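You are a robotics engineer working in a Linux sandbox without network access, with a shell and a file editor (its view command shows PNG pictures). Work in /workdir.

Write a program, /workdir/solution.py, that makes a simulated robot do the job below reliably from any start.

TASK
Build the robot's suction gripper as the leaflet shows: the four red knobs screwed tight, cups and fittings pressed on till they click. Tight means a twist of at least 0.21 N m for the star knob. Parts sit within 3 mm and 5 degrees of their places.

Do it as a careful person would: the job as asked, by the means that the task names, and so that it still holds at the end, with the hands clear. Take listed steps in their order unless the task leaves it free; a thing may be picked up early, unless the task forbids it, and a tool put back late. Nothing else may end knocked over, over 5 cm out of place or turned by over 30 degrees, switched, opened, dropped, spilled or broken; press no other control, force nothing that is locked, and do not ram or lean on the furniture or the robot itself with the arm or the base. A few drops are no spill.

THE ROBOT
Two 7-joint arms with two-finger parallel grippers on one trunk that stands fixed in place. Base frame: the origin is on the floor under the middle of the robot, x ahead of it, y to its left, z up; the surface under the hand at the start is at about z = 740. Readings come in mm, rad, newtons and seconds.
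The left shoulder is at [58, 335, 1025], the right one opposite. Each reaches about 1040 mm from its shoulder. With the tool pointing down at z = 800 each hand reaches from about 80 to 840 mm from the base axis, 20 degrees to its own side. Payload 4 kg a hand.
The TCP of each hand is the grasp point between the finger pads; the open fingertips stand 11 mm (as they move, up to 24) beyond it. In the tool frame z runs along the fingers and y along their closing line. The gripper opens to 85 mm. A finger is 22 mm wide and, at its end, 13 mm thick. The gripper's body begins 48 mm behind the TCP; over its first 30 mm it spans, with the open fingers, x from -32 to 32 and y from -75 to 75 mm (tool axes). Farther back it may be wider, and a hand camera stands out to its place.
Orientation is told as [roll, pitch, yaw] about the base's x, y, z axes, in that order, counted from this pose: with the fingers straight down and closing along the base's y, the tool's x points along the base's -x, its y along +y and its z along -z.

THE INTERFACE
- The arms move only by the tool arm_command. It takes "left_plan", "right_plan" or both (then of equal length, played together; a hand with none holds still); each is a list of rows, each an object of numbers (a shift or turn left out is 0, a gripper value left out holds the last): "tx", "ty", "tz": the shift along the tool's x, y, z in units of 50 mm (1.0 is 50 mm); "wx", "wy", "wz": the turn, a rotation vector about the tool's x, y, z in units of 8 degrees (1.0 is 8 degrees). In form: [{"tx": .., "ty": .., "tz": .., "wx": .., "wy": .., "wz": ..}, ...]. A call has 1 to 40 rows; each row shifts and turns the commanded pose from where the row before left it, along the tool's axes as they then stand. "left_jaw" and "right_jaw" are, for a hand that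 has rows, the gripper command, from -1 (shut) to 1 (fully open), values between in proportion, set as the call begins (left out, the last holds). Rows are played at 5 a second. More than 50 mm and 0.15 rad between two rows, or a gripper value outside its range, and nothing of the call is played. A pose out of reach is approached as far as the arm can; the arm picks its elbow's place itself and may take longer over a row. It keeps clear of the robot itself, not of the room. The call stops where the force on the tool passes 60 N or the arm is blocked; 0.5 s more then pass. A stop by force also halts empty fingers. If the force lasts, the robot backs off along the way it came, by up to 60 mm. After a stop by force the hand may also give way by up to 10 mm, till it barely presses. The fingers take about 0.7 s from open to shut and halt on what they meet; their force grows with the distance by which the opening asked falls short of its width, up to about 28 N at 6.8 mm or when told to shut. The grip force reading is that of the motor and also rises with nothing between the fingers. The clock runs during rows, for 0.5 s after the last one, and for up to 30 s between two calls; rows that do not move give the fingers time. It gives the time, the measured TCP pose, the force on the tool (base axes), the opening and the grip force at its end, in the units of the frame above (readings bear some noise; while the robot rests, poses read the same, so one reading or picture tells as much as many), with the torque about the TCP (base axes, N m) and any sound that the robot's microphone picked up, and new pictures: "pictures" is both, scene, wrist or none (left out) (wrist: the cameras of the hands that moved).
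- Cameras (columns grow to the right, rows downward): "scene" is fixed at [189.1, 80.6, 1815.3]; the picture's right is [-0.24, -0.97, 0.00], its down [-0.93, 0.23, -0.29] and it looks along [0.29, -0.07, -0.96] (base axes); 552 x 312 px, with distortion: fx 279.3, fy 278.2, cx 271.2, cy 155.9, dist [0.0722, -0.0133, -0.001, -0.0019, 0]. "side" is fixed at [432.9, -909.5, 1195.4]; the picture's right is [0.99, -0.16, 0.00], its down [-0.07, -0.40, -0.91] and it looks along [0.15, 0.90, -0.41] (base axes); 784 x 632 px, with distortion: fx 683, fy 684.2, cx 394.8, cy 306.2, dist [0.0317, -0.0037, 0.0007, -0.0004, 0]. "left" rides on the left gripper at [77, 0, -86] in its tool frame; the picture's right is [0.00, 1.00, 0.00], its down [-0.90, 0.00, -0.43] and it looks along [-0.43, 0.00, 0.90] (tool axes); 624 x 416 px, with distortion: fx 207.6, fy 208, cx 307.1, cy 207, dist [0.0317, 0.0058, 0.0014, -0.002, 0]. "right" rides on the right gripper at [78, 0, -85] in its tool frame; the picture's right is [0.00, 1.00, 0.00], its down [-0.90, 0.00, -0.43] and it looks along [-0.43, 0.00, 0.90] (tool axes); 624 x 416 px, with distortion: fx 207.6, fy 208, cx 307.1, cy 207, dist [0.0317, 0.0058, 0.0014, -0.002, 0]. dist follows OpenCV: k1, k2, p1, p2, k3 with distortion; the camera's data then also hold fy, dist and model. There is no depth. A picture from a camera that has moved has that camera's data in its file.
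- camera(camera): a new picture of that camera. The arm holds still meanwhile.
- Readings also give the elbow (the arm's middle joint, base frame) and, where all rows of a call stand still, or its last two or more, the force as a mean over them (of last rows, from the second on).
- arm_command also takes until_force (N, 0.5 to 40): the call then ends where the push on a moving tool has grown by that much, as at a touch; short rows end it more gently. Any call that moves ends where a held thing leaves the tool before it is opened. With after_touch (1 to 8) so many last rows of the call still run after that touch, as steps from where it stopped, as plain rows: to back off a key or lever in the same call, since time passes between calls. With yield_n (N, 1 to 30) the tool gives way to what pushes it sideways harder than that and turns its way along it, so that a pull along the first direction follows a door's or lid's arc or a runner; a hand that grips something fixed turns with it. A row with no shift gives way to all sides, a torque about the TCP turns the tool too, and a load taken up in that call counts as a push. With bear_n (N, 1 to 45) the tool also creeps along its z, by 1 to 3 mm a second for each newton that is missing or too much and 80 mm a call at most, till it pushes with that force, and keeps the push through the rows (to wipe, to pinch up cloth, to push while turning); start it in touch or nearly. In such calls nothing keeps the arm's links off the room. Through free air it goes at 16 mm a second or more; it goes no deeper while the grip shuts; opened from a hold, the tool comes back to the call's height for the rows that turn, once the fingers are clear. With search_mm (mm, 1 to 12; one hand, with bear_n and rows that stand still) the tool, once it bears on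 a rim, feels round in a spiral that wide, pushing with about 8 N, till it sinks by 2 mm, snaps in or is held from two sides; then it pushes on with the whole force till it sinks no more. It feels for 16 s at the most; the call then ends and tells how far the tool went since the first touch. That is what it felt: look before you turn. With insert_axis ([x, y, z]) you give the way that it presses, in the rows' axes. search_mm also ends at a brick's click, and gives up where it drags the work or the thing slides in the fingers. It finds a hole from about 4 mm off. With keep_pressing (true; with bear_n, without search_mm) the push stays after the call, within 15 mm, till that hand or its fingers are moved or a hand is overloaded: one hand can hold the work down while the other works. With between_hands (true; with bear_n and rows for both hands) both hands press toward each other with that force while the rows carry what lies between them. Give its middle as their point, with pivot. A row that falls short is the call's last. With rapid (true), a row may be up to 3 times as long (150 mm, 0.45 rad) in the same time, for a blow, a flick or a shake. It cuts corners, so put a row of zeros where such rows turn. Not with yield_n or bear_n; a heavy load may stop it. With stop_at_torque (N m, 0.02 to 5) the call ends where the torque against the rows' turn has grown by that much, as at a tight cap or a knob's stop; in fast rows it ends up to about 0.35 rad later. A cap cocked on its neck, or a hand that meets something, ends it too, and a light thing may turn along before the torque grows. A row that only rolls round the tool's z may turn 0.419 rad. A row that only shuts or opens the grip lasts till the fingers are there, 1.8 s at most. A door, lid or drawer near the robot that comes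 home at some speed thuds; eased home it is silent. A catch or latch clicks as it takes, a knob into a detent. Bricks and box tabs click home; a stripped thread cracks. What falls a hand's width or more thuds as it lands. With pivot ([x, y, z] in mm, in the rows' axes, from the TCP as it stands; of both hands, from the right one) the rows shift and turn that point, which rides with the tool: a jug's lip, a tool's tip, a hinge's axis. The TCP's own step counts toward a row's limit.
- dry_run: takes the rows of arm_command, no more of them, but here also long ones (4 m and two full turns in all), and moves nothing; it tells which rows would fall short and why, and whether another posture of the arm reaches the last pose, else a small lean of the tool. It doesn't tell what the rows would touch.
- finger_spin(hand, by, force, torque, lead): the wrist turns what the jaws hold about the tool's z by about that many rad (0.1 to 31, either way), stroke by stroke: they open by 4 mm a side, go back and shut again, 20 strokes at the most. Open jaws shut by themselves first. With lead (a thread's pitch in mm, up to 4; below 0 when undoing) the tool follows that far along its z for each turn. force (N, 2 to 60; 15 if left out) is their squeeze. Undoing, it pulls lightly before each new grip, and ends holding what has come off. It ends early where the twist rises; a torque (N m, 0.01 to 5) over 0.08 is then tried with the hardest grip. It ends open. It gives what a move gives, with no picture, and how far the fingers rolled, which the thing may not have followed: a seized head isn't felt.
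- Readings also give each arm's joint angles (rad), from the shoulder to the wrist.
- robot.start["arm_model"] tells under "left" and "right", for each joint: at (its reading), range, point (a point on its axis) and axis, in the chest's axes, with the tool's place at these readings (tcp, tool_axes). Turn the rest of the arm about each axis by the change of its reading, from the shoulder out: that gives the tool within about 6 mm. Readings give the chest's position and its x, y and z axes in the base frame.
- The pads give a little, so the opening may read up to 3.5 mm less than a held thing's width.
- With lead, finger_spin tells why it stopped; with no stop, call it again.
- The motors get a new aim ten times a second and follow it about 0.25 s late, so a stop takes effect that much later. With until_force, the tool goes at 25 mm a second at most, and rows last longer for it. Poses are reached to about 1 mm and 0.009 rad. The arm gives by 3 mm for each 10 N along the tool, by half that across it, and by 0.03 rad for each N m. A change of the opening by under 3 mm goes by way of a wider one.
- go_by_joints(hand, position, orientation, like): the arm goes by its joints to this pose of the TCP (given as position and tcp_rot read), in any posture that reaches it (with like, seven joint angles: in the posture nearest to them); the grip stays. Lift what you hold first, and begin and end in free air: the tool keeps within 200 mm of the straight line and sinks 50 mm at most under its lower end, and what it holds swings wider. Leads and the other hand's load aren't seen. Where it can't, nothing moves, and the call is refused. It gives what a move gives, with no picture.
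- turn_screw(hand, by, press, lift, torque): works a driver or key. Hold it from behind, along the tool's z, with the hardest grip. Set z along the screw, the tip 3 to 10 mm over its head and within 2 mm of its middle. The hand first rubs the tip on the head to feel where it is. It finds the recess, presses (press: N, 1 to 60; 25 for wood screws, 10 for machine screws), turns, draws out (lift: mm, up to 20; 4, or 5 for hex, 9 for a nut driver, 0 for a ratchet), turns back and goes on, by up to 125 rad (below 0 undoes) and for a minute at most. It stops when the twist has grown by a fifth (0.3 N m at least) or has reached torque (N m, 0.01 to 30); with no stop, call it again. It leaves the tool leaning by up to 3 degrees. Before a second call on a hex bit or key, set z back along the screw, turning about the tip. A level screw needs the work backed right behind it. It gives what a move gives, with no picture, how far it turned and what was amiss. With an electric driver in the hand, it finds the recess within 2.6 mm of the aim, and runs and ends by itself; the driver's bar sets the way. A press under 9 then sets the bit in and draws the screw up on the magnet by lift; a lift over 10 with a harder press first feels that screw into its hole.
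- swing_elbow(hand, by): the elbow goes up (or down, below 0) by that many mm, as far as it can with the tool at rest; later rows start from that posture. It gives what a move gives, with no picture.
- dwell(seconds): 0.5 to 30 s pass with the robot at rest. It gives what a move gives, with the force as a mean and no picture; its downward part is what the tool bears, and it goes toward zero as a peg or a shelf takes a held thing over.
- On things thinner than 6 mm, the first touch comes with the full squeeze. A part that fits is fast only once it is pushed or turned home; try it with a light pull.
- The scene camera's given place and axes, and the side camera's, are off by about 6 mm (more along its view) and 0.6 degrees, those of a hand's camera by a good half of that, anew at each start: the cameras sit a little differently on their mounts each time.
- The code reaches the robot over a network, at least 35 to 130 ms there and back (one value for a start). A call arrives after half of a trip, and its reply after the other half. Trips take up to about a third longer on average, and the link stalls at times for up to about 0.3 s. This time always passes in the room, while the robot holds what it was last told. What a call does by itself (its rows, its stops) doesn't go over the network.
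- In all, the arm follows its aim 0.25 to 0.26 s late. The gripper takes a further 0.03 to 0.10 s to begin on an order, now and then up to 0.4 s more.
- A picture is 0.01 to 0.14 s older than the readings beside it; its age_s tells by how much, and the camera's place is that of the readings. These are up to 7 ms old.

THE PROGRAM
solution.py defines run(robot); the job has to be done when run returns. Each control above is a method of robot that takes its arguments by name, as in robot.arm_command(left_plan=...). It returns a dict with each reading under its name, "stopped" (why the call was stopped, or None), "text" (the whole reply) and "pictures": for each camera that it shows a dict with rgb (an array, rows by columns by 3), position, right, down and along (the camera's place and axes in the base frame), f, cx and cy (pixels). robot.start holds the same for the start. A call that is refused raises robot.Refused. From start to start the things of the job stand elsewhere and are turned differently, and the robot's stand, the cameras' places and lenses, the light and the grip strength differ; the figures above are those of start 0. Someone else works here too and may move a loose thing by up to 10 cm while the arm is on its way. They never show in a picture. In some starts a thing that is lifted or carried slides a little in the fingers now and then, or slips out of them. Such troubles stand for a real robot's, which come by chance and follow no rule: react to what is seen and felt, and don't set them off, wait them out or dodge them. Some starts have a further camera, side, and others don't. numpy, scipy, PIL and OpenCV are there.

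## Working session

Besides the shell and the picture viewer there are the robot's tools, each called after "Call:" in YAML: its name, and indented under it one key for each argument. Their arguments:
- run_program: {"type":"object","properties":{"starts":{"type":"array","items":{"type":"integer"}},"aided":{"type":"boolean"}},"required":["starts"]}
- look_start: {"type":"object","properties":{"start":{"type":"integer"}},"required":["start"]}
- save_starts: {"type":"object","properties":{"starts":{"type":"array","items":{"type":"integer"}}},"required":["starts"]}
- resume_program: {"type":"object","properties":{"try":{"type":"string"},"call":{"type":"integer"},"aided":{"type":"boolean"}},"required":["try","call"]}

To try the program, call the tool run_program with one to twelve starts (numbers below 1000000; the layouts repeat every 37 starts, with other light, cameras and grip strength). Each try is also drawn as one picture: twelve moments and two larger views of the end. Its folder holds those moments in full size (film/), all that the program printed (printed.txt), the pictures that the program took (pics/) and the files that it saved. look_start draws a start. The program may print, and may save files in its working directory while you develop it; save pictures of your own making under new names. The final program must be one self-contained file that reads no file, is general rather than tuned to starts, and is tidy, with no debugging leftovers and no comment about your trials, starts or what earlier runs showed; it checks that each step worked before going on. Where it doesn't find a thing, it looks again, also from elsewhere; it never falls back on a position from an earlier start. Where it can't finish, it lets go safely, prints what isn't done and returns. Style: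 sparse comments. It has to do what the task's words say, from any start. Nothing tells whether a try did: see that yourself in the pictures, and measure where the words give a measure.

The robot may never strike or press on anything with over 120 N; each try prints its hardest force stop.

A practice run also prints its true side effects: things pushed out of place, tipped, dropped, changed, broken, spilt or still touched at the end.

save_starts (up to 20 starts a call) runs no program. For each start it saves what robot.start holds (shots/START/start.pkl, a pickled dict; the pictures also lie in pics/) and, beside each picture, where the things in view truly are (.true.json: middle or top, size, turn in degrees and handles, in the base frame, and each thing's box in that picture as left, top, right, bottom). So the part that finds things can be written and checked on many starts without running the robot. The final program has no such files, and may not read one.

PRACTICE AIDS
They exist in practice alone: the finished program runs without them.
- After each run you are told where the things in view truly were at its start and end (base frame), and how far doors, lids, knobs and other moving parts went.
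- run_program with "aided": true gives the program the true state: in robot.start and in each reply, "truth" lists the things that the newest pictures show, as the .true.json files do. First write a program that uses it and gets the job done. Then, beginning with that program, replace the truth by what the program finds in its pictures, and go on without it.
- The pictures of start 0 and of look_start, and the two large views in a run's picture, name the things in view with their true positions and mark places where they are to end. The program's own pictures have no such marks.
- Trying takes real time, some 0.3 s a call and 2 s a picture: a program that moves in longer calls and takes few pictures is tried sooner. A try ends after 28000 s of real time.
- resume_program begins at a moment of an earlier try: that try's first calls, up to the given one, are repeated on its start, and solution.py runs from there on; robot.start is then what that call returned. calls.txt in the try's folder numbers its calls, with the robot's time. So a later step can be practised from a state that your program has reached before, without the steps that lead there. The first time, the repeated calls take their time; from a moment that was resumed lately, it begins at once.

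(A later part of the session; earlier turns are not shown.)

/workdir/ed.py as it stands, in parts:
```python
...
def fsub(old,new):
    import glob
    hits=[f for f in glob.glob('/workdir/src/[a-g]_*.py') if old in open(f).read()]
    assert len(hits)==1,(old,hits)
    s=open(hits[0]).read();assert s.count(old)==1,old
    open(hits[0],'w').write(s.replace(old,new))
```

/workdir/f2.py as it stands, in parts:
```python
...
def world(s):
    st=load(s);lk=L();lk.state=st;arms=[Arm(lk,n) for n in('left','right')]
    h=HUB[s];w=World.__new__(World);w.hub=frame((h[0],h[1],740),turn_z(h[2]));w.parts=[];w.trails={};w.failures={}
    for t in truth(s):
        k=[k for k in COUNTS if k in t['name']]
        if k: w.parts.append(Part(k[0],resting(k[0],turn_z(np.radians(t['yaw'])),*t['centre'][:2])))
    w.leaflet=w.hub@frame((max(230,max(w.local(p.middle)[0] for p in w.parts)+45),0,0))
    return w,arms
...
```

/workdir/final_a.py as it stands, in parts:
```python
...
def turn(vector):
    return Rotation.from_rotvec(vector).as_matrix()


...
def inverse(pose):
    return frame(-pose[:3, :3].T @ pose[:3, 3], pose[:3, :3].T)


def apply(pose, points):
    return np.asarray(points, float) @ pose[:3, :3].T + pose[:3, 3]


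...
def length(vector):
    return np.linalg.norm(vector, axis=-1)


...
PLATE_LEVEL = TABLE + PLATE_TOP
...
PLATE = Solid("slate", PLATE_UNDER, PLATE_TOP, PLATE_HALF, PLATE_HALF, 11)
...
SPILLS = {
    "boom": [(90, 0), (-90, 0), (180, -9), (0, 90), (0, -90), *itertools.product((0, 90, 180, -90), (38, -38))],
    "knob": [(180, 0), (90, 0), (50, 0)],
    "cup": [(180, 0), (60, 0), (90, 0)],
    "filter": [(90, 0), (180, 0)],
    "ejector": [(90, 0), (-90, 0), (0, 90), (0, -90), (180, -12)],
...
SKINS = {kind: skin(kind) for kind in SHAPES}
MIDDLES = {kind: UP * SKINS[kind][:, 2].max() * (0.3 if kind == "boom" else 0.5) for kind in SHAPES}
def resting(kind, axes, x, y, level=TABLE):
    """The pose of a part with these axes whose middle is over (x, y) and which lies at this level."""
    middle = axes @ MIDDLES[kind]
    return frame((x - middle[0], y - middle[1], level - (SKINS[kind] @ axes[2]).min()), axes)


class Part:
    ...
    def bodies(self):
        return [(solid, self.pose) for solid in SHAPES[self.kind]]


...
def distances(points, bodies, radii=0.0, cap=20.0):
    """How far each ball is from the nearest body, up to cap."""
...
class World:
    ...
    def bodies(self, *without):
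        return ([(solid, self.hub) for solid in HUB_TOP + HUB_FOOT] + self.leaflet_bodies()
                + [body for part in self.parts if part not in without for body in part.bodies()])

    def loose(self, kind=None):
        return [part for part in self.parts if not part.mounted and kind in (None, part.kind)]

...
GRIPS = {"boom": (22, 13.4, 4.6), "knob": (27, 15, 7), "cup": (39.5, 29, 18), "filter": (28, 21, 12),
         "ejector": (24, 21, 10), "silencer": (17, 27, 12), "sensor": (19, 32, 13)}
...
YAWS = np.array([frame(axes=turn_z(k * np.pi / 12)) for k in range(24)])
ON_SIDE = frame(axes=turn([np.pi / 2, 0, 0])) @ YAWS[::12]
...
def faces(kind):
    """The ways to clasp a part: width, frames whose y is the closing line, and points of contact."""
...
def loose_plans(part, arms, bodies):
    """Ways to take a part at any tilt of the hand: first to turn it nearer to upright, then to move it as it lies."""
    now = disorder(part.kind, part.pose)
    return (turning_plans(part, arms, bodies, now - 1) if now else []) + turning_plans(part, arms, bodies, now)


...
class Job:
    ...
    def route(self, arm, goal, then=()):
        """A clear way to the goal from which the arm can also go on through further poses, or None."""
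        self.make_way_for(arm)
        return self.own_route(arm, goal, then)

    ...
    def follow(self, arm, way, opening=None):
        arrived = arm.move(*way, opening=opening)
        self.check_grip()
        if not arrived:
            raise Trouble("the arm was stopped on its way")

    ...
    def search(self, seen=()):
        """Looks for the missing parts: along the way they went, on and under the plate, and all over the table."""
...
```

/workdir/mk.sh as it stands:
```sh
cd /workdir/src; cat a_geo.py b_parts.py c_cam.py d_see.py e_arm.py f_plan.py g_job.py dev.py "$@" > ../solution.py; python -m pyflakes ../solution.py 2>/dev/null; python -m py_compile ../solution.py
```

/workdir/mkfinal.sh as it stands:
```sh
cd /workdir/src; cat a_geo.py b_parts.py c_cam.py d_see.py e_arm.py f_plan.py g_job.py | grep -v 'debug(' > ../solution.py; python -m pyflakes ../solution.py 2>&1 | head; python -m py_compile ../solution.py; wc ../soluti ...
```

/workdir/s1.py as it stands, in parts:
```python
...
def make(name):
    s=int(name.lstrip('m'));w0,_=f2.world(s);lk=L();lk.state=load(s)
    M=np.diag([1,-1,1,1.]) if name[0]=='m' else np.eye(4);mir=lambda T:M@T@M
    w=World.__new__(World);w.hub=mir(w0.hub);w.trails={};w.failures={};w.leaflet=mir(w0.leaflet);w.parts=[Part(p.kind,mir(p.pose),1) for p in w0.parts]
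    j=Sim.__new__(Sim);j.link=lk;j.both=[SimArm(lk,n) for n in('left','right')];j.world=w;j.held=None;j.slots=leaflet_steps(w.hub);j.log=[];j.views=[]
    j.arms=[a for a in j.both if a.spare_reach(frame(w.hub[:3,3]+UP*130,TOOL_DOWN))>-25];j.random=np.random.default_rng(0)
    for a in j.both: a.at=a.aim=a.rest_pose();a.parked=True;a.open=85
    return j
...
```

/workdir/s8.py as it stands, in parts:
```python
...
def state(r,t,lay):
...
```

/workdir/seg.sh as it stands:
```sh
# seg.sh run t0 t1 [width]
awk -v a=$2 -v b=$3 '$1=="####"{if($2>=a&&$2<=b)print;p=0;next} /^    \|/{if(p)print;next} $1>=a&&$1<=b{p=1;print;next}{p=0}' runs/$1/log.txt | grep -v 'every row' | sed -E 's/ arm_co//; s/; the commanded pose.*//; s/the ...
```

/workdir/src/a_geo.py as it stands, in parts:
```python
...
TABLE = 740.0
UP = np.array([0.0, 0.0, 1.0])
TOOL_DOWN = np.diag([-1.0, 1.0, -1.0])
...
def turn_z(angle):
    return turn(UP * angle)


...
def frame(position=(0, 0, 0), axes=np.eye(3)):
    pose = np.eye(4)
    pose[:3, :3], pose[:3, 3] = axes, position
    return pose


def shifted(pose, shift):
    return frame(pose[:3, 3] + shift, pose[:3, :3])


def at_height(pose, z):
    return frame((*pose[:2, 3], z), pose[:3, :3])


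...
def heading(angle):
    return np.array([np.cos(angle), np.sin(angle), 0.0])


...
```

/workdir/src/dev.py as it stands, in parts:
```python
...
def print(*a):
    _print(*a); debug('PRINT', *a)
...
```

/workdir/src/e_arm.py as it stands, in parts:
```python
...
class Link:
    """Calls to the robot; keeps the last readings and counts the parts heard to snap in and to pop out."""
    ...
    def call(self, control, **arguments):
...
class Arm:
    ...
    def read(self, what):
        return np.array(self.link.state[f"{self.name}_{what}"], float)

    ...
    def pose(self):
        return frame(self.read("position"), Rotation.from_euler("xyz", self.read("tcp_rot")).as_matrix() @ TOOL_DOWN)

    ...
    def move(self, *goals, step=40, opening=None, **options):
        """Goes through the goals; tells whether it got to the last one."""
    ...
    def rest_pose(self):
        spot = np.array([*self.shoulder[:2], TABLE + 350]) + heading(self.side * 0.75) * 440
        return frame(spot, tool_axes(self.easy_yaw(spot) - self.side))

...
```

View /workdir/v/a.png

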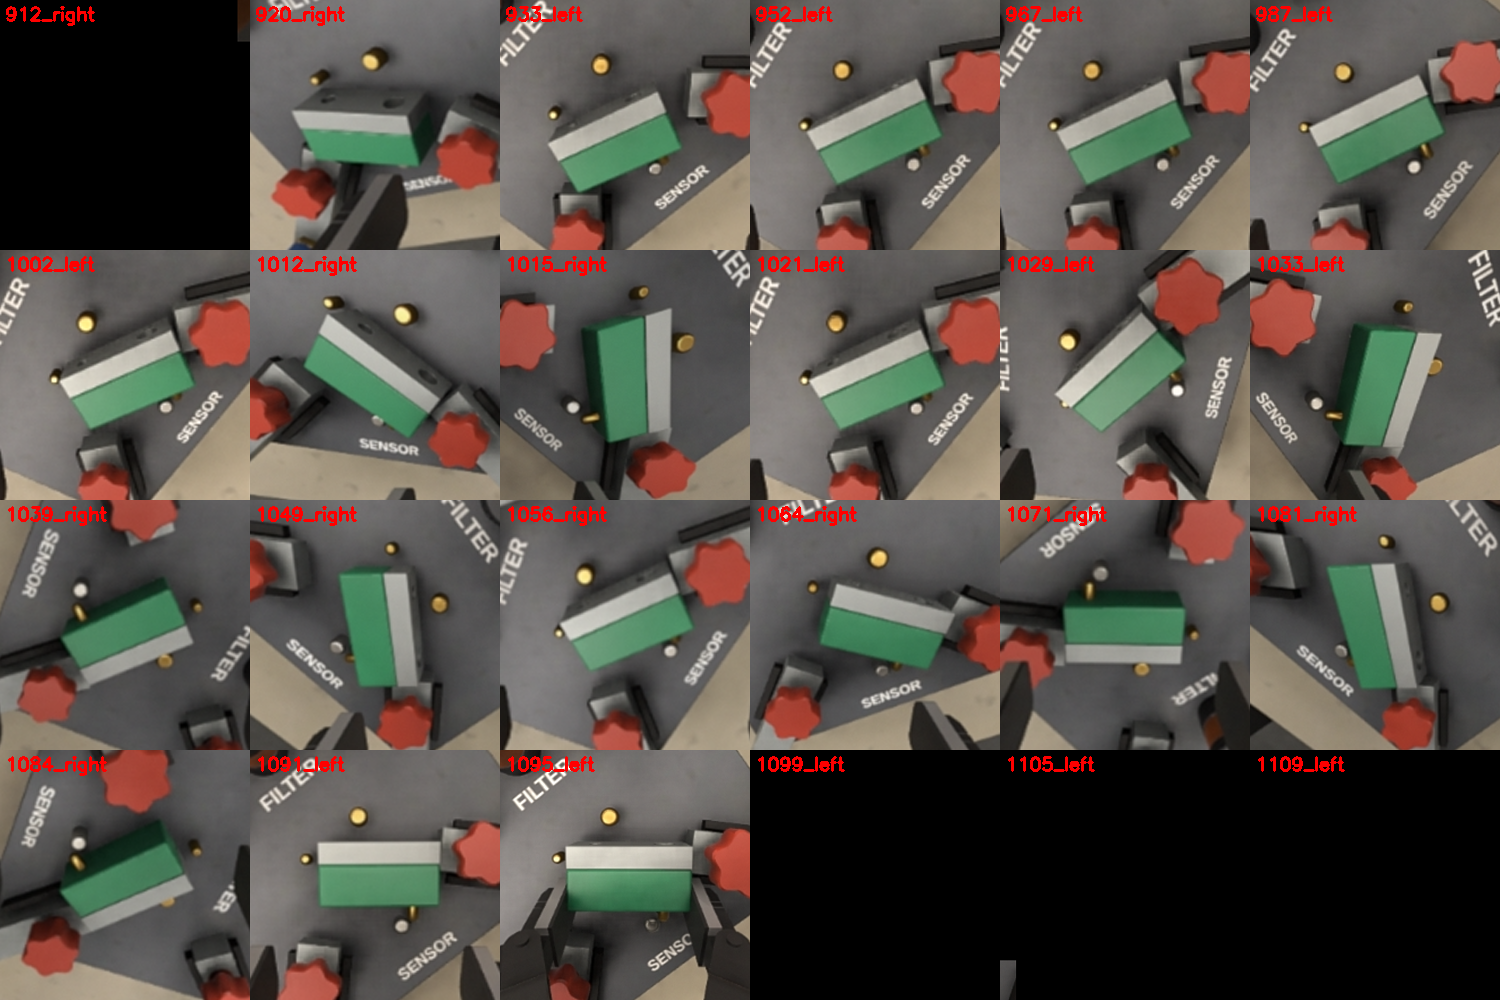

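```bash
cd /workdir; cp -r src src_bak8; grep -h 'go_by_' runs/0[34]*/log.txt | cut -c1-60 | head; for r in runs/037_start181 runs/041_start292; do grep -B3 'go_by_' $r/log.txt | grep -o 'j\[.*\]\|REFUSED'; done | tr '\n' ' '
cat > src/t_unw.py <<'E'

def run(robot):
    link = Link(robot)
    arm = Arm(link, "right")
    arm.move(at_height(arm.aim, TABLE + 350), arm.rest_pose())
    def go(pose, like):
        e = Rotation.from_matrix(pose[:3, :3] @ TOOL_DOWN).as_euler("xyz").tolist()
        try:
            link.call("go_by_joints", hand=arm.name, position=pose[:3, 3].tolist(), orientation=e, like=like)
            arm.aim = arm.pose
            return True
        except Trouble as t:
            return False
    plain = [-0.75, 0.4, 0, 1.4, 0, 1.4, -1]
    rest = arm.rest_pose()
    rng = np.random.default_rng(int(abs(link.state["left_position"][0])))
    for k in range(6):
        bad = [-0.1, 0.5, 1.2, 1.2, 2.7, -1.8, -1.6] if k % 2 == 0 else (np.array([-0.5, 0.4, 0.4, 1.3, 2.9, -1.6, -1.8]) + rng.normal(0, 0.4, 7)).tolist()
        ok = False
        for g in (rest, shifted(rest, UP * 80), shifted(rest, heading(-0.75) * 100), rest @ frame(axes=turn_z(1))):
            if go(g, bad):
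                ok = True
                break
        arm.move(rest)
        j = arm.read("joint angles")
        res = []
        t0 = link.state["time"]
        for name, g, like in (("same", arm.pose, plain), ("own", arm.pose, [*j[:4], j[4] - np.pi * np.sign(j[4]), -j[5], j[6] - np.pi * np.sign(j[6])]),
                        ("up", shifted(rest, UP * 80), plain), ("out", shifted(rest, heading(-0.75) * 100), plain)):
            res.append((name, go(g, [float(x) for x in like])))
            if res[-1][1]:
                break
        print(ok, np.round(j, 1).tolist(), res, np.round(arm.read("joint angles"), 1).tolist(), round(link.state["time"] - t0))
        arm.move(rest)
E
cd src; cat a_geo.py b_parts.py c_cam.py d_see.py e_arm.py t_unw.py > ../solution.py
```

```text
10.8 go_by_ l n0 {'hand': 'left', 'position': [385.4, 625.5,
273.3 go_by_ l n0 {'hand': 'left', 'position': [383.3, 635.5
631.0 go_by_ l n0 {'hand': 'left', 'position': [379.0, 631.8
250.2 go_by_ r n0 {'hand': 'right', 'position': [383.2, -636
10.9 go_by_ l n0 {'hand': 'left', 'position': [385.9, 625.6,
281.7 go_by_ r n0 {'hand': 'right', 'position': [374.2, -633
20.6 go_by_ r n0 {'hand': 'right', 'position': [386.8, -627.
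10.9 go_by_ l n0 {'hand': 'left', 'position': [384.9, 626.3,
11.0 go_by_ l n0 {'hand': 'left', 'position': [385.6, 625.7,
#### 230 PRINT REFUSED go_by_joints was refused: it found no
j[-0.0, 0.5, 1.2, 1.4, 2.7, -1.6, -1.6] j[-1.5, 0.7, -1.4, 1.3, 0.7, 1.7, 0.6] j[-0.0, 0.5, 1.2, 1.4, 2.7, -1.6, -1.6] REFUSED j[-0.0, 0.5, 1.1, 1.4, 2.7, -1.6, -1.6] REFUSED j[-0.0, 0.5, 1.2, 1.4, 2.7, -1.6, -1.6] j[-1.5, 0.7, -1.4, 1.3, 0.7, 1.7, 0.6] j[-0.5, 0.3, 0.4, 1.3, 3.0, -1.5, -1.9] j[-1.5, 0.7, -1.4, 1.3, 0.7, 1.7, 0.6] 
```

Call:
run_program:
  starts: [292,181]
  aided: true

```text
start 292: the program ran to its end; ended at 201 s after 25 calls; force stops 0; side effects: none; picture: runs/043_start292/film.png
truly, at the start (base frame, mm): gripper boom middle [669.0, -195.0, 755.0], turned -101.0 degrees; gripper boom middle [823.0, -110.0, 755.0], turned -38.0 degrees; gripper boom middle [803.0, -276.0, 755.0], turned -146.0 degrees; gripper boom middle [998.0, -343.0, 755.0], turned 129.0 degrees; star knob middle [658.0, -374.0, 750.0], turned 107.0 degrees; bellows cup middle [487.0, -680.0, 755.0], turned 23.0 degrees; star knob middle [657.0, -570.0, 750.0], turned 142.0 degrees; bellows cup middle [476.0, -358.0, 755.0], turned 101.0 degrees; star knob middle [423.0, -648.0, 750.0], turned 88.0 degrees; bellows cup middle [541.0, -749.0, 755.0], turned 101.0 degrees; star knob middle [557.0, -338.0, 750.0], turned -63.0 degrees; bellows cup middle [496.0, -803.0, 755.0], turned -137.0 degrees; vacuum filter middle [444.0, -556.0, 761.0], turned -57.0 degrees; vacuum ejector middle [444.0, -760.0, 760.0], turned 87.0 degrees; exhaust silencer middle [353.0, -409.0, 759.0], turned 18.0 degrees; panel sensor middle [331.0, -571.0, 763.0], turned -99.0 degrees
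truly, at the end (base frame, mm): gripper boom middle [669.0, -195.0, 755.0], turned -101.0 degrees; gripper boom middle [823.0, -110.0, 755.0], turned -38.0 degrees; gripper boom middle [803.0, -276.0, 755.0], turned -146.0 degrees; gripper boom middle [998.0, -343.0, 755.0], turned 129.0 degrees; star knob middle [658.0, -374.0, 750.0], turned 107.0 degrees; bellows cup middle [487.0, -680.0, 755.0], turned 23.0 degrees; star knob middle [657.0, -570.0, 750.0], turned 142.0 degrees; bellows cup middle [476.0, -358.0, 755.0], turned 101.0 degrees; star knob middle [423.0, -648.0, 750.0], turned 88.0 degrees; bellows cup middle [541.0, -749.0, 755.0], turned 101.0 degrees; star knob middle [557.0, -338.0, 750.0], turned -63.0 degrees; bellows cup middle [496.0, -803.0, 755.0], turned -137.0 degrees; vacuum filter middle [444.0, -556.0, 761.0], turned -57.0 degrees; vacuum ejector middle [444.0, -760.0, 760.0], turned 87.0 degrees; exhaust silencer middle [353.0, -409.0, 759.0], turned 18.0 degrees; panel sensor middle [331.0, -571.0, 763.0], turned -99.0 degrees
True [-0.0, 0.5, 1.2, 1.4, 2.7, -1.6, -1.6] [('same', True)] [-1.5, 0.7, -1.4, 1.3, 0.7, 1.7, 0.6] 16
True [-0.4, 0.3, 0.5, 1.3, 3.0, -1.5, -1.8] [('same', True)] [-1.5, 0.7, -1.4, 1.3, 0.7, 1.7, 0.6] 14
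True [-0.0, 0.5, 1.2, 1.4, 2.7, -1.6, -1.6] [('same', True)] [-1.5, 0.7, -1.4, 1.3, 0.7, 1.7, 0.6] 14
True [-0.4, 0.3, 0.6, 1.3, 3.0, -1.5, -1.8] [('same', True)] [-1.5, 0.7, -1.4, 1.3, 0.7, 1.7, 0.6] 14
True [-0.0, 0.5, 1.2, 1.4, 2.7, -1.6, -1.6] [('same', True)] [-1.5, 0.7, -1.4, 1.3, 0.7, 1.7, 0.6] 19
True [-0.0, 0.5, 1.2, 1.4, 2.7, -1.6, -1.6] [('same', True)] [-1.5, 0.7, -1.4, 1.3, 0.7, 1.7, 0.6] 13

start 181: the program ran to its end; ended at 219 s after 25 calls; force stops 0; side effects: none; picture: runs/043_start181/film.png
truly, at the start (base frame, mm): gripper boom middle [669.0, -195.0, 755.0], turned -101.0 degrees; gripper boom middle [823.0, -110.0, 755.0], turned -38.0 degrees; gripper boom middle [803.0, -276.0, 755.0], turned -146.0 degrees; gripper boom middle [998.0, -343.0, 755.0], turned 129.0 degrees; star knob middle [659.0, -374.0, 750.0], turned 107.0 degrees; bellows cup middle [487.0, -680.0, 755.0], turned 23.0 degrees; star knob middle [657.0, -570.0, 750.0], turned 142.0 degrees; bellows cup middle [476.0, -358.0, 755.0], turned 101.0 degrees; star knob middle [423.0, -648.0, 750.0], turned 88.0 degrees; bellows cup middle [541.0, -749.0, 755.0], turned 101.0 degrees; star knob middle [557.0, -338.0, 750.0], turned -63.0 degrees; bellows cup middle [496.0, -803.0, 755.0], turned -137.0 degrees; vacuum filter middle [444.0, -556.0, 761.0], turned -57.0 degrees; vacuum ejector middle [444.0, -760.0, 760.0], turned 87.0 degrees; exhaust silencer middle [353.0, -409.0, 759.0], turned 19.0 degrees; panel sensor middle [331.0, -571.0, 763.0], turned -99.0 degrees
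truly, at the end (base frame, mm): gripper boom middle [669.0, -195.0, 755.0], turned -101.0 degrees; gripper boom middle [823.0, -110.0, 755.0], turned -38.0 degrees; gripper boom middle [803.0, -276.0, 755.0], turned -146.0 degrees; gripper boom middle [998.0, -343.0, 755.0], turned 129.0 degrees; star knob middle [659.0, -374.0, 750.0], turned 107.0 degrees; bellows cup middle [487.0, -680.0, 755.0], turned 23.0 degrees; star knob middle [657.0, -570.0, 750.0], turned 142.0 degrees; bellows cup middle [476.0, -358.0, 755.0], turned 101.0 degrees; star knob middle [423.0, -648.0, 750.0], turned 88.0 degrees; bellows cup middle [541.0, -749.0, 755.0], turned 101.0 degrees; star knob middle [557.0, -338.0, 750.0], turned -63.0 degrees; bellows cup middle [496.0, -803.0, 755.0], turned -137.0 degrees; vacuum filter middle [444.0, -556.0, 761.0], turned -57.0 degrees; vacuum ejector middle [444.0, -760.0, 760.0], turned 87.0 degrees; exhaust silencer middle [353.0, -409.0, 759.0], turned 19.0 degrees; panel sensor middle [331.0, -571.0, 763.0], turned -99.0 degrees
True [-0.0, 0.5, 1.2, 1.4, 2.7, -1.6, -1.6] [('same', True)] [-1.5, 0.7, -1.4, 1.3, 0.7, 1.7, 0.6] 16
True [-0.0, 0.5, 1.2, 1.4, 2.7, -1.6, -1.6] [('same', True)] [-1.5, 0.7, -1.4, 1.3, 0.7, 1.7, 0.6] 18
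True [-0.0, 0.5, 1.2, 1.4, 2.7, -1.6, -1.6] [('same', True)] [-1.5, 0.7, -1.4, 1.3, 0.7, 1.7, 0.6] 15
True [0.0, 0.5, 1.3, 1.4, 2.6, -1.6, -1.5] [('same', True)] [-1.5, 0.7, -1.4, 1.3, 0.7, 1.7, 0.6] 14
True [-0.0, 0.5, 1.2, 1.4, 2.7, -1.6, -1.6] [('same', True)] [-1.5, 0.7, -1.4, 1.3, 0.7, 1.7, 0.6] 20
True [-0.0, 0.5, 1.2, 1.4, 2.7, -1.6, -1.6] [('same', True)] [-1.5, 0.7, -1.4, 1.3, 0.7, 1.7, 0.6] 13
```

```bash
cd /workdir; python - <<'E'
import glob,re
for f in sorted(glob.glob('runs/03[89]_*/log.txt')+glob.glob('runs/041_*/log.txt')):
    last={};n=0;m=0;tot=0
    for l in open(f):
        g=re.search(r' ([lr]) n\d+ .* j(\[[^]]*\])',l)
        if g: last[g[1]]=eval(g[2])
        elif l.startswith('####') and ' step ' in l:
            tot+=1
            n+=any(j[5]<0 for j in last.values()); m+=any(max(abs(j[0]),abs(j[2]),abs(j[4]))>1.9 for j in last.values())
    if n or m: print(f[5:17],tot,n,m)
E
cat ed.py; ls *.py | tr '\n' ' '; sed -n 1,40p s12.py
```

```text
038_start226 34 1 0
039_start248 21 0 1
041_start292 27 7 7
041_start304 19 1 0
def sub(f,a,b,n=1):
    s=open('/workdir/src/'+f).read();assert s.count(a)>=1,(f,a);open('/workdir/src/'+f,'w').write(s.replace(a,b) if n==0 else s.replace(a,b,n))
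def fsub(old,new):
    import glob
    hits=[f for f in glob.glob('/workdir/src/[a-g]_*.py') if old in open(f).read()]
    assert len(hits)==1,(old,hits)
    s=open(hits[0]).read();assert s.count(old)==1,old
    open(hits[0],'w').write(s.replace(old,new))
base.py c1.py c2.py c3.py cal0.py crop.py d_old.py dl.py e1.py e10.py e2.py e3.py e4.py e5.py e6.py e7.py e9.py ed.py f1.py f2.py f3.py final_a.py g1.py g2.py g3.py h1.py lay.py lib.py m1.py m2.py m3.py mont.py p1.py probe.py q1.py q10.py q11.py q12.py q13.py q14.py q15.py q16.py q17.py q18.py q19.py q2.py q20.py q21.py q22.py q23.py q24.py q25.py q26.py q27.py q28.py q29.py q3.py q30.py q4.py q40.py q41.py q42.py q43.py q44.py q45.py q46.py q47.py q48.py q49.py q5.py q50.py q51.py q6.py q7.py q8.py q9.py s1.py s10.py s11.py s12.py s2.py s3.py s4.py s5.py s6.py s7.py s8.py s9.py sol_keep_030.py solution.py sv.py tl.py undef.py unused.py # route statistics: s12.py layouts
from s1 import *
import s1
def follow(s,arm,way,opening=None):
    if s.held:
        P=np.array(arm.path(way));L=apply(inverse(s.world.hub),P[:,:3,3]);z=np.array([apply(p@inverse(s.held.hold),SKINS[s.held.part.kind])[:,2].min()-TABLE for p in P])
        e=np.exp(-(L[:,0]+210)/(z+25));tot.append((e.sum(),e.mean(),len(P),z.mean()))
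        if V: print(s.held.part.kind,len(P),'%.1f'%e.sum(),[tuple(int(c) for c in s.world.local(p[:3,3])) for p in way])
    arm.move(*way)
Sim.follow=follow
V=len(sys.argv)==2
for name in sys.argv[1:]:
    j=make(name);t0=time.time();G['print']=lambda m:j.log.append('['+m[:44]+']');tot=[]
    try: j.build();r='ok'
    except (Trouble,Done) as e: r='FAIL '+str(e)
    t=np.array(tot);print(name,r,'%.0fs'%(time.time()-t0),len(t),'sum %.1f mean %.2f rows %.0f z %.0f'%(t[:,0].sum(),t[:,1].sum(),t[:,2].mean(),t[:,3].mean()),' '.join(j.log).replace('. ','.')[:200],flush=True)
```

```bash
cd /workdir; python - <<'E'
from ed import fsub
fsub('''        joints = self.read("joint angles")
        at_rest = length(self.pose[:3, 3] - self.rest_pose()[:3, 3]) < 130 and self.pose[2, 3] > TABLE + 300
        if at_rest and (abs(joints[[0, 2, 4]]).max() > 1.9 or joints[[1, 5]].min() < 0):
            self.link.call("go_by_joints", hand=self.name, position=self.read("position").tolist(),
                           orientation=self.read("tcp_rot").tolist(),
                           like=[self.side * 0.75, 0.4, 0, 1.4, 0, 1.4, self.side])
            self.aim = self.pose
''','''        joints = self.read("joint angles")
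        at_rest = length(self.pose[:3, 3] - self.rest_pose()[:3, 3]) < 130 and self.pose[2, 3] > TABLE + 300
        if at_rest and (abs(joints[[0, 2, 4]]).max() > 1.9 or joints[[1, 5]].min() < 0):
            for lift in (0, 10, 25, 40, 60):
                with suppress(Trouble):
                    self.link.call("go_by_joints", hand=self.name, orientation=self.read("tcp_rot").tolist(),
                                   position=(self.read("position") + UP * lift).tolist(),
                                   like=[self.side * 0.75, 0.4, 0, 1.4, 0, 1.4, self.side])
                    self.aim = self.pose
                    return
''')
fsub('from collections import Counter, namedtuple\n','from collections import Counter, namedtuple\nfrom contextlib import suppress\n')
fsub('''    def spare_reach(self, poses):''','''    @property
    def flipped(self):
        """Whether the wrist is bent the other way, so that the last joint is half a turn off."""
        return self.read("joint angles")[5] < -0.5

    def spare_reach(self, poses):''')
fsub('''        way = self.route(arm, pose)
            if way:
                self.follow(arm, way)
                if arm.opening < 80:''','''        way = self.route(arm, pose)
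            if way:
                self.follow(arm, way)
                if arm.opening < 80:''')
fsub('''    def rest(self, wanted=True):
        for arm in self.both * wanted:
''','''    def rest(self, arms):
        for arm in arms:
''')
fsub('''            try:
                if not self.surveyed:''','''            try:
                self.rest([arm for arm in self.both if arm.flipped])
                if not self.surveyed:''')
fsub('self.rest(troubles[slot] % 2 == 0)','self.rest(self.both if troubles[slot] % 2 == 0 else [])')
fsub('    job.rest()\n','    job.rest(job.both)\n')
fsub('''                (60, YAWS[6::12], [(0, y, z) for y in (-4, 4) for z in (10, 20)])]''','''                (60, YAWS[6::12], [(0, y, z) for y in (-4, 4) for z in (10, 20)]),
                (31, ON_SIDE, [(x, y, 15.5) for x in (-20, -4) for y in (-4, 4)])]''')
fsub('''        if kind == "cup" and width < 20:''','''        if (kind, width) in (("cup", 18), ("ejector", 31)):''')
fsub('''    skews = (0, 0.45, -0.45, 0.85, -0.85) if kind == "boom" or as_it_lies and abs(part.pose[2, 2]) < 0.7 else (0,)
    for width, facings, contacts in faces(kind):
''','''    turnable = kind == "boom" or as_it_lies and abs(part.pose[2, 2]) < 0.7
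    for width, facings, contacts in faces(kind):
        skews = (0, 0.45, -0.45, 0.85, -0.85) if turnable and width <= GRIPS[kind][0] else (0,)  # lengthwise it jams
''')
E
for x in "304 cup.was.not" "330 knob.was.not" "330 cup.did.not" "299 ejector.slid" "301 ejector.slid" "292 filter.slid"; do set -- $x; echo "== $x"; grep -B9 "PRINT the $2" runs/041_start$1/log.txt | grep -v 'every row' | sed -E 's/ arm_co//; s/; the commanded pose.*//; s/the force on the tool changed by as much as was asked/TOUCH/; s/, /,/g; s/ j\[[^]]*\]//; s/ r\[[^]]*\]//' | cut -c1-135 | tail -7; done
```

```text
== 304 cup.was.not
#### 152 confirm cup 0.98 1.00
153.8 r n1 {} p[436.9,-116.4,830.8] F[0.0,0.7,-0.3] Tz-0.03 w49.1 v19
156.4 r n5 {'until_force': 6} p[436.5,-116.7,781.0] F[0.6,-0.9,-0.1] Tz-0.03 w49.1 v19
157.8 r n1 {'right_jaw': -1.0} p[436.6,-116.8,781.2] F[0.2,-0.1,-0.6] Tz0.01 w0.0 v19
158.9 r n1 {'right_jaw': 0.16} p[436.6,-116.8,781.3] F[-0.1,0.2,0.4] Tz-0.02 w49.9 v19
161.7 r n6 {'until_force': 6} p[437.0,-116.0,835.2] F[-0.5,0.2,-0.1] Tz0.01 w49.9 v19
#### 162 PRINT the cup was not gripped; trying again.
== 330 knob.was.not
#### 882 confirm knob 0.94 0.99
883.8 r n1 {} p[433.7,150.7,791.4] F[0.0,1.7,0.0] Tz-0.1 w37.3 v70
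884.9 r n5 {'until_force': 6} p[436.1,152.0,790.6] F[-1.3,1.2,2.0] Tz-0.17 w37.3 v70
    | stopped in row 2 (right hand): TOUCH
885.7 r n1 {'right_jaw': -0.13} p[436.0,151.9,790.7] F[-0.1,0.7,0.6] Tz-0.15 w37.3 v70
888.6 r n6 {'until_force': 6} p[393.1,135.2,818.2] F[0.3,-1.1,-0.2] Tz-0.01 w37.3 v70
#### 889 PRINT the knob was not gripped; trying again.
== 330 cup.did.not
#### 1420 touch [-0.54  0.23  9.5 ] [-0.4 -1.   0.9]
1426.3 r n6 {'bear_n': 22,'search_mm': 4} p[349.4,-156.8,856.2] F[0.2,-0.7,2.5] Tz0.02 w38.8 v107
    | the right tool went since the first touch: [-3.7,0.3,-9.5]
    | stopped in row 6 (right hand): it sank and bears again,or is held from two sides
#### 1426 press [-4.34  0.53 -0.1 ] 0
1428.0 r n3 {'until_force': 10} p[349.5,-156.9,884.2] F[0.3,0.2,-0.8] Tz-0.01 w38.8 v107
#### 1428 PRINT the cup did not click; trying again.
== 299 ejector.slid
#### 1118 in-hand ejector match 0.93 [-0.33 -0.   -0.  ] miss [-1.2   1.08 -0.06]
1119.5 r n2 {'until_force': 8} p[480.9,-159.5,795.4] F[0.0,-0.6,-1.0] Tz0.0 w23.9 v82
1125.6 r n27 {} p[509.6,66.3,862.1] F[-1.0,0.1,-1.1] Tz-0.01 w23.9 v82
1126.6 r n2 {'pictures': 'wrist'} p[509.5,66.2,861.8] F[-0.7,-0.4,-0.4] Tz-0.03 w23.9 v82
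#### 1127 slid ejector 3746 -6.5 [12.5 12.3 12.6 13.4 12.4 14.9]
#### 1127 truth-in-hand (tool axes) [1.36 0.47 0.34]
#### 1127 PRINT the ejector slid in the fingers; trying again.
== 301 ejector.slid
#### 1206 in-hand ejector match 0.95 [-0.21 -0.    0.04] miss [-2.93 -1.92 -1.44]
1207.6 r n2 {'until_force': 8} p[379.5,-152.7,794.6] F[1.1,1.3,-0.6] Tz0.0 w24.0 v88
1214.5 r n30 {} p[410.0,21.8,859.0] F[0.3,1.2,-0.1] Tz-0.01 w24.0 v88
1215.5 r n2 {'pictures': 'wrist'} p[410.2,21.4,859.1] F[-0.4,0.2,-0.9] Tz-0.01 w24.0 v88
#### 1216 slid ejector 3079 -4.5 [16.9 16.  16.6 17.6 16.3 18.5]
#### 1216 truth-in-hand (tool axes) [ 2.13 -0.45 -0.58]
#### 1216 PRINT the ejector slid in the fingers; trying again.
== 292 filter.slid
#### 1307 in-hand filter match 0.99 [ 0.92  0.   -0.  ] miss [ 0.34 -0.86 -1.3 ]
1308.9 r n2 {'until_force': 8} p[444.5,-557.4,792.0] F[-0.8,0.4,-0.1] Tz0.03 w28.0 v94
1313.3 r n17 {} p[579.9,-508.9,860.9] F[0.3,1.0,-0.1] Tz0.02 w28.0 v94
1314.2 r n2 {'pictures': 'wrist'} p[580.0,-508.9,861.3] F[0.6,0.6,-0.9] Tz0.01 w28.0 v94
#### 1314 slid filter 1963 -10.0 [6.1 5.3 6.8 7.9 7.9 7.7]
#### 1314 truth-in-hand (tool axes) [-1.32  0.08 -0.2 ]
#### 1314 PRINT the filter slid in the fingers; trying again.
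```

```bash
cd /workdir; sh mk.sh; head -c 1800 s1.py; for f in s5 s6 s7 s8 s9 s10 s11; do echo "$f: $(head -1 $f.py | cut -c1-150)"; done; nproc
```

```text
# planner-only simulation: s1.py layouts... (m12 = mirrored)
from tl import *
G=mod('a_geo.py','b_parts.py','c_cam.py','d_see.py','e_arm.py','f_plan.py','g_job.py');G['debug']=lambda *a:None;globals().update(G)
import f2
np.set_printoptions(suppress=True,precision=0,linewidth=200)
class L: pass
class Done(Exception): pass
def make(name):
    s=int(name.lstrip('m'));w0,_=f2.world(s);lk=L();lk.state=load(s)
    M=np.diag([1,-1,1,1.]) if name[0]=='m' else np.eye(4);mir=lambda T:M@T@M
    w=World.__new__(World);w.hub=mir(w0.hub);w.trails={};w.failures={};w.leaflet=mir(w0.leaflet);w.parts=[Part(p.kind,mir(p.pose),1) for p in w0.parts]
    j=Sim.__new__(Sim);j.link=lk;j.both=[SimArm(lk,n) for n in('left','right')];j.world=w;j.held=None;j.slots=leaflet_steps(w.hub);j.log=[];j.views=[]
    j.arms=[a for a in j.both if a.spare_reach(frame(w.hub[:3,3]+UP*130,TOOL_DOWN))>-25];j.random=np.random.default_rng(0)
    for a in j.both: a.at=a.aim=a.rest_pose();a.parked=True;a.open=85
    return j
class SimArm(Arm):
    at=None
    pose=property(lambda s:s.at if s.at is not None else Arm.pose.fget(s))
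    opening=property(lambda s:s.open)
    def read(s,w): return np.array([0,.5,0,1.4,0,1.4,-s.side*s.twist(s.aim)]) if w=='joint angles' else Arm.read(s,w)
    def can_follow(s,g): return True
    def move(s,*g,**k): s.at=s.aim=g[-1];s.parked=False;return True
    def set_jaws(s,o): s.open=o;return o
    def unwind(s): pass
class Sim(Job):
    def look(s,arm): pass
    def look_at(s,*a,**k): pass
    def search(s): pass
    def examine(s,p): p.examined=True;p.sureness=1
    def check_hold(s): return True
    def check_grip(s): pass
    def pick(s,plan):
        T=grip_pose(plan.part,plan.hold,plan.skew);plan.arm.move(shifted(T,plan.way_out+UP*22));plan.arm.open=plan.width;s.held=plan
      s5: # a part shifted by up to 100 mm (and turned): can it still be got at?  s5.py seed n
s6: from s1 import *
s7: # does every kind x spill converge to upright?  s3.py seed n
s8: from s1 import *
s9: from s1 import *
s10: from s8 import *
s11: from s8 import *
2
```

```bash
cd /workdir; cat > s13.py <<'E'
# parts dropped on the built plate: is there a grip, and at how many failures? s13.py seed n kinds
from s1 import *
rng=np.random.default_rng(int(sys.argv[1]));res=Counter()
for it in range(int(sys.argv[2])):
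    kind=rng.choice(sys.argv[3].split(','));j=make(str(rng.integers(37)));w=j.world;w.parts=[]
    for s in j.slots:
        if s.kind==kind: break
        p=Part(s.kind,shifted(s.pose,-UP*6*(s.kind=='knob')),1);p.mounted=True;s.part=p;w.parts.append(p)
    for _ in range(500):
        a,b=SPILLS[kind][rng.integers(len(SPILLS[kind]))] if rng.random()<.3 else SPILLS[kind][0]
        ax=turn_z(rng.uniform(0,7))@turn([0,np.radians(b),0])@turn([np.radians(a),0,0]);xy=apply(w.hub,(*rng.uniform(-70,70,2),0))
        P=resting(kind,ax,*xy[:2],PLATE_LEVEL)
        pts=np.vstack([apply(P,SKINS[kind]),apply(P,MIDDLES[kind]+(SKINS[kind]-MIDDLES[kind])*.6)])
        if distances(pts,[x for x in w.bodies() if x[0] is not PLATE]).min()>0.3: break
    else: continue
    p=Part(kind,P,1);w.parts.append(p);out=None;t=time.time()
    for f in (0,2,3,4,5):
        p.failures=f;pl=loose_plans(p,j.arms,w.bodies(p))
        if pl: out=(f,pl[0].width,abs(pl[0].skew));break
    res[kind,out]+=1
for k in sorted(res,key=str): print(k,res[k])
E
(timeout 400 python s13.py 1 40 ejector > /tmp/a1.txt 2>&1 & timeout 400 python s13.py 2 45 sensor,silencer,filter > /tmp/a2.txt 2>&1; wait); cat /tmp/a1.txt /tmp/a2.txt | sed "s/np.str_//"
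```

```text
(('ejector'), (0, 24, 0)) 22
(('ejector'), (0, 31, 0)) 5
(('ejector'), (0, 60, 0)) 13
(('filter'), (0, 28, 0)) 15
(('filter'), (0, np.float64(42.0), 0)) 6
(('sensor'), (0, 19, 0)) 6
(('sensor'), (0, 19, 0.45)) 1
(('sensor'), (0, np.float64(47.0), 0)) 1
(('sensor'), (3, np.float64(47.0), 0)) 2
(('sensor'), None) 2
(('silencer'), (0, 17, 0)) 3
(('silencer'), (0, 17, 0.45)) 1
(('silencer'), (0, 17, 0.85)) 1
(('silencer'), (0, np.float64(38.0), 0)) 1
(('silencer'), (2, 17, 0)) 1
(('silencer'), (3, np.float64(38.0), 0)) 2
(('silencer'), (4, 17, 0.85)) 1
(('silencer'), None) 2
```

```bash
cd /workdir; cat > s14.py <<'E'
# parts dropped on the built plate with no grip: draw them
from s1 import *
rng=np.random.default_rng(int(sys.argv[1]));ims=[];n=0
for it in range(int(sys.argv[2])):
    kind=rng.choice(sys.argv[3].split(','));L_=str(rng.integers(37));j=make(L_);w=j.world;w.parts=[]
    for s in j.slots:
        if s.kind==kind: break
        p=Part(s.kind,shifted(s.pose,-UP*6*(s.kind=='knob')),1);p.mounted=True;s.part=p;w.parts.append(p)
    for _ in range(500):
        a,b=SPILLS[kind][0]
        ax=turn_z(rng.uniform(0,7))@turn([0,np.radians(b),0])@turn([np.radians(a),0,0]);xy=apply(w.hub,(*rng.uniform(-85,85,2),0))
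        P=resting(kind,ax,*xy[:2],PLATE_LEVEL)
        pts=np.vstack([apply(P,SKINS[kind]),apply(P,MIDDLES[kind]+(SKINS[kind]-MIDDLES[kind])*.6),apply(P,MIDDLES[kind]+(SKINS[kind]-MIDDLES[kind])*.2)])
        if distances(pts,[x for x in w.bodies() if x[0] is not PLATE]).min()>0.3: break
    else: continue
    p=Part(kind,P,1);w.parts.append(p);p.failures=5;n+=1
    if not loose_plans(p,j.arms,w.bodies(p)):
        im=np.full((300,300,3),255,np.uint8)
        for so,pl in w.bodies():
            c=apply(inverse(w.hub)@pl,so.corners)
            if c[:,2].max()>59: cv2.polylines(im,[cv2.convexHull((c[:,:2]*1.4+150).astype(np.int32))],True,(0,0,255) if pl is P else (0,0,0))
        cv2.putText(im,kind+' '+L_,(5,15),0,.5,(255,0,0));ims.append(im)
print(len(ims),n)
while len(ims)%5 or not ims: ims.append(np.zeros((300,300,3),np.uint8))
cv2.imwrite(f'v/n{sys.argv[1]}.png',np.vstack([np.hstack(ims[k:k+5]) for k in range(0,len(ims),5)]))
E
(timeout 300 python s14.py 1 50 sensor,silencer & timeout 300 python s14.py 2 50 sensor,silencer,knob,cup; wait); python -c "
import cv2,numpy as np;cv2.imwrite('v/a.png',np.vstack([cv2.imread('v/n1.png'),cv2.imread('v/n2.png')]))"
```

```text
1 50
2 50
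```

View /workdir/v/a.png

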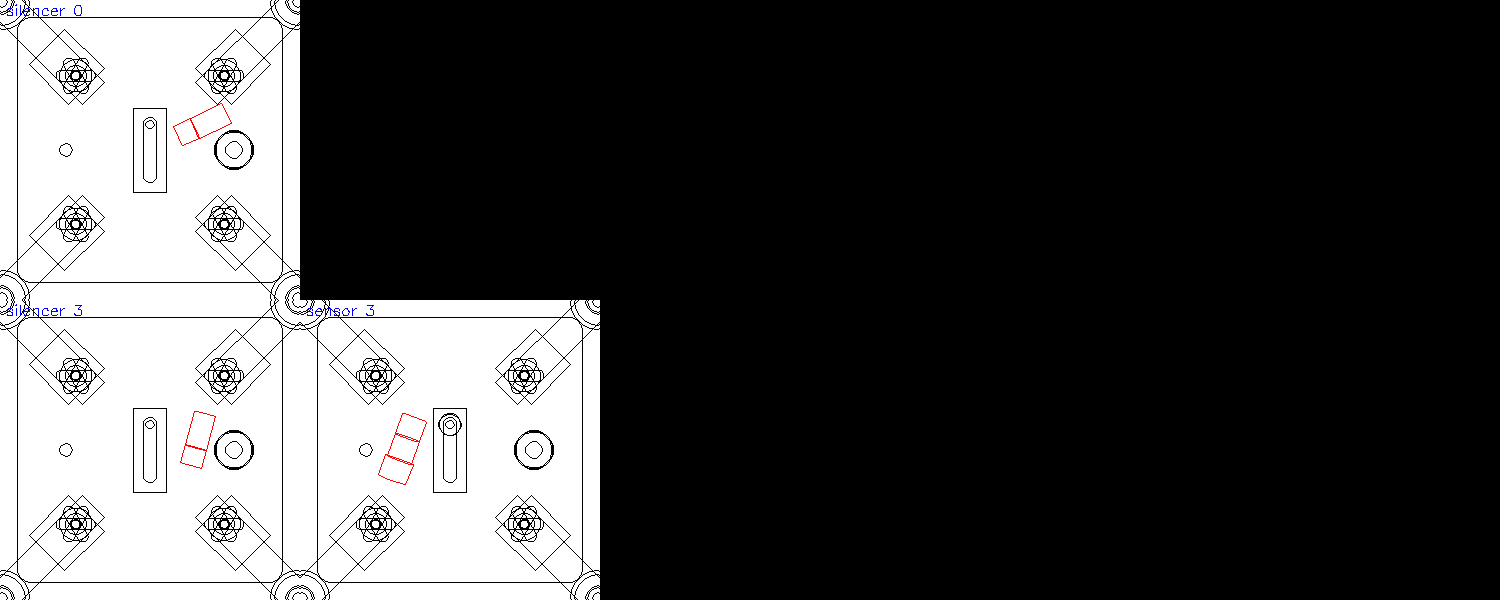

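```bash
cd /workdir; python - <<'E'
from ed import fsub
fsub('in self.link.state["pictures"].items() if name != "side"]','in self.link.robot.start["pictures"].items() if name != "side"]')
fsub('''                self.rest([arm for arm in self.both if arm.flipped])
                if not self.surveyed:''','''                if not self.surveyed:''')
fsub('''        world = self.world
        if world.trails or not world.loose(slot.kind):''','''        world = self.world
        self.rest([arm for arm in self.arms if arm.flipped])
        if world.trails or not world.loose(slot.kind):''')
fsub('''        skews = (0, 0.45, -0.45, 0.85, -0.85) if turnable and width <= GRIPS[kind][0] else (0,)  # lengthwise it jams
''','''        skews = (0, 0.45, -0.45, 0.85, -0.85) if turnable and width <= GRIPS[kind][0] else (0,)
''')
fsub('''    turnable = kind == "boom" or as_it_lies and abs(part.pose[2, 2]) < 0.7
''','''    turnable = kind == "boom" or as_it_lies and abs(part.pose[2, 2]) < 0.7  # by the jaws, and only across its width
''')
E
sh mkfinal.sh; awk 'length>120' solution.py; diff final_a.py solution.py; cp solution.py final_b.py; timeout 200 python s12.py 33 12 2>&1 | tail -3
```

```text
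python3.13: No module named pyflakes
  2067  12703 103452 ../solution.py
3a4
> from contextlib import suppress
910a912,916
>     @property
>     def flipped(self):
>         """Whether the wrist is bent the other way, so that the last joint is half a turn off."""
>         return self.read("joint angles")[5] < -0.5
> 
1011,1014c1017,1023
<             self.link.call("go_by_joints", hand=self.name, position=self.read("position").tolist(),
<                            orientation=self.read("tcp_rot").tolist(),
<                            like=[self.side * 0.75, 0.4, 0, 1.4, 0, 1.4, self.side])
<             self.aim = self.pose
---
>             for lift in (0, 10, 25, 40, 60):
>                 with suppress(Trouble):
>                     self.link.call("go_by_joints", hand=self.name, orientation=self.read("tcp_rot").tolist(),
>                                    position=(self.read("position") + UP * lift).tolist(),
>                                    like=[self.side * 0.75, 0.4, 0, 1.4, 0, 1.4, self.side])
>                     self.aim = self.pose
>                     return
1092c1101,1102
<                 (60, YAWS[6::12], [(0, y, z) for y in (-4, 4) for z in (10, 20)])]
---
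>                 (60, YAWS[6::12], [(0, y, z) for y in (-4, 4) for z in (10, 20)]),
>                 (31, ON_SIDE, [(x, y, 15.5) for x in (-20, -4) for y in (-4, 4)])]
1190c1200
<     skews = (0, 0.45, -0.45, 0.85, -0.85) if kind == "boom" or as_it_lies and abs(part.pose[2, 2]) < 0.7 else (0,)
---
>     turnable = kind == "boom" or as_it_lies and abs(part.pose[2, 2]) < 0.7  # by the jaws, and only across its width
1191a1202
>         skews = (0, 0.45, -0.45, 0.85, -0.85) if turnable and width <= GRIPS[kind][0] else (0,)
1194c1205
<         if kind == "cup" and width < 20:
---
>         if (kind, width) in (("cup", 18), ("ejector", 31)):
1511c1522
<         views = [View(picture) for name, picture in self.link.state["pictures"].items() if name != "side"]
---
>         views = [View(picture) for name, picture in self.link.robot.start["pictures"].items() if name != "side"]
1988,1989c1999,2000
<     def rest(self, wanted=True):
<         for arm in self.both * wanted:
---
>     def rest(self, arms):
>         for arm in arms:
2002a2014
>         self.rest([arm for arm in self.arms if arm.flipped])
2042c2054
<                 self.rest(troubles[slot] % 2 == 0)
---
>                 self.rest(self.both if troubles[slot] % 2 == 0 else [])
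2051c2063
<     job.rest()
---
>     job.rest(job.both)
33 ok 17s 20 sum 45.5 mean 2.44 rows 21 z 68 boo:r/30 boo:r/50 boo:r kno:r/20 ................
12 ok 5s 17 sum 42.5 mean 2.11 rows 21 z 73 boo:l ................
```

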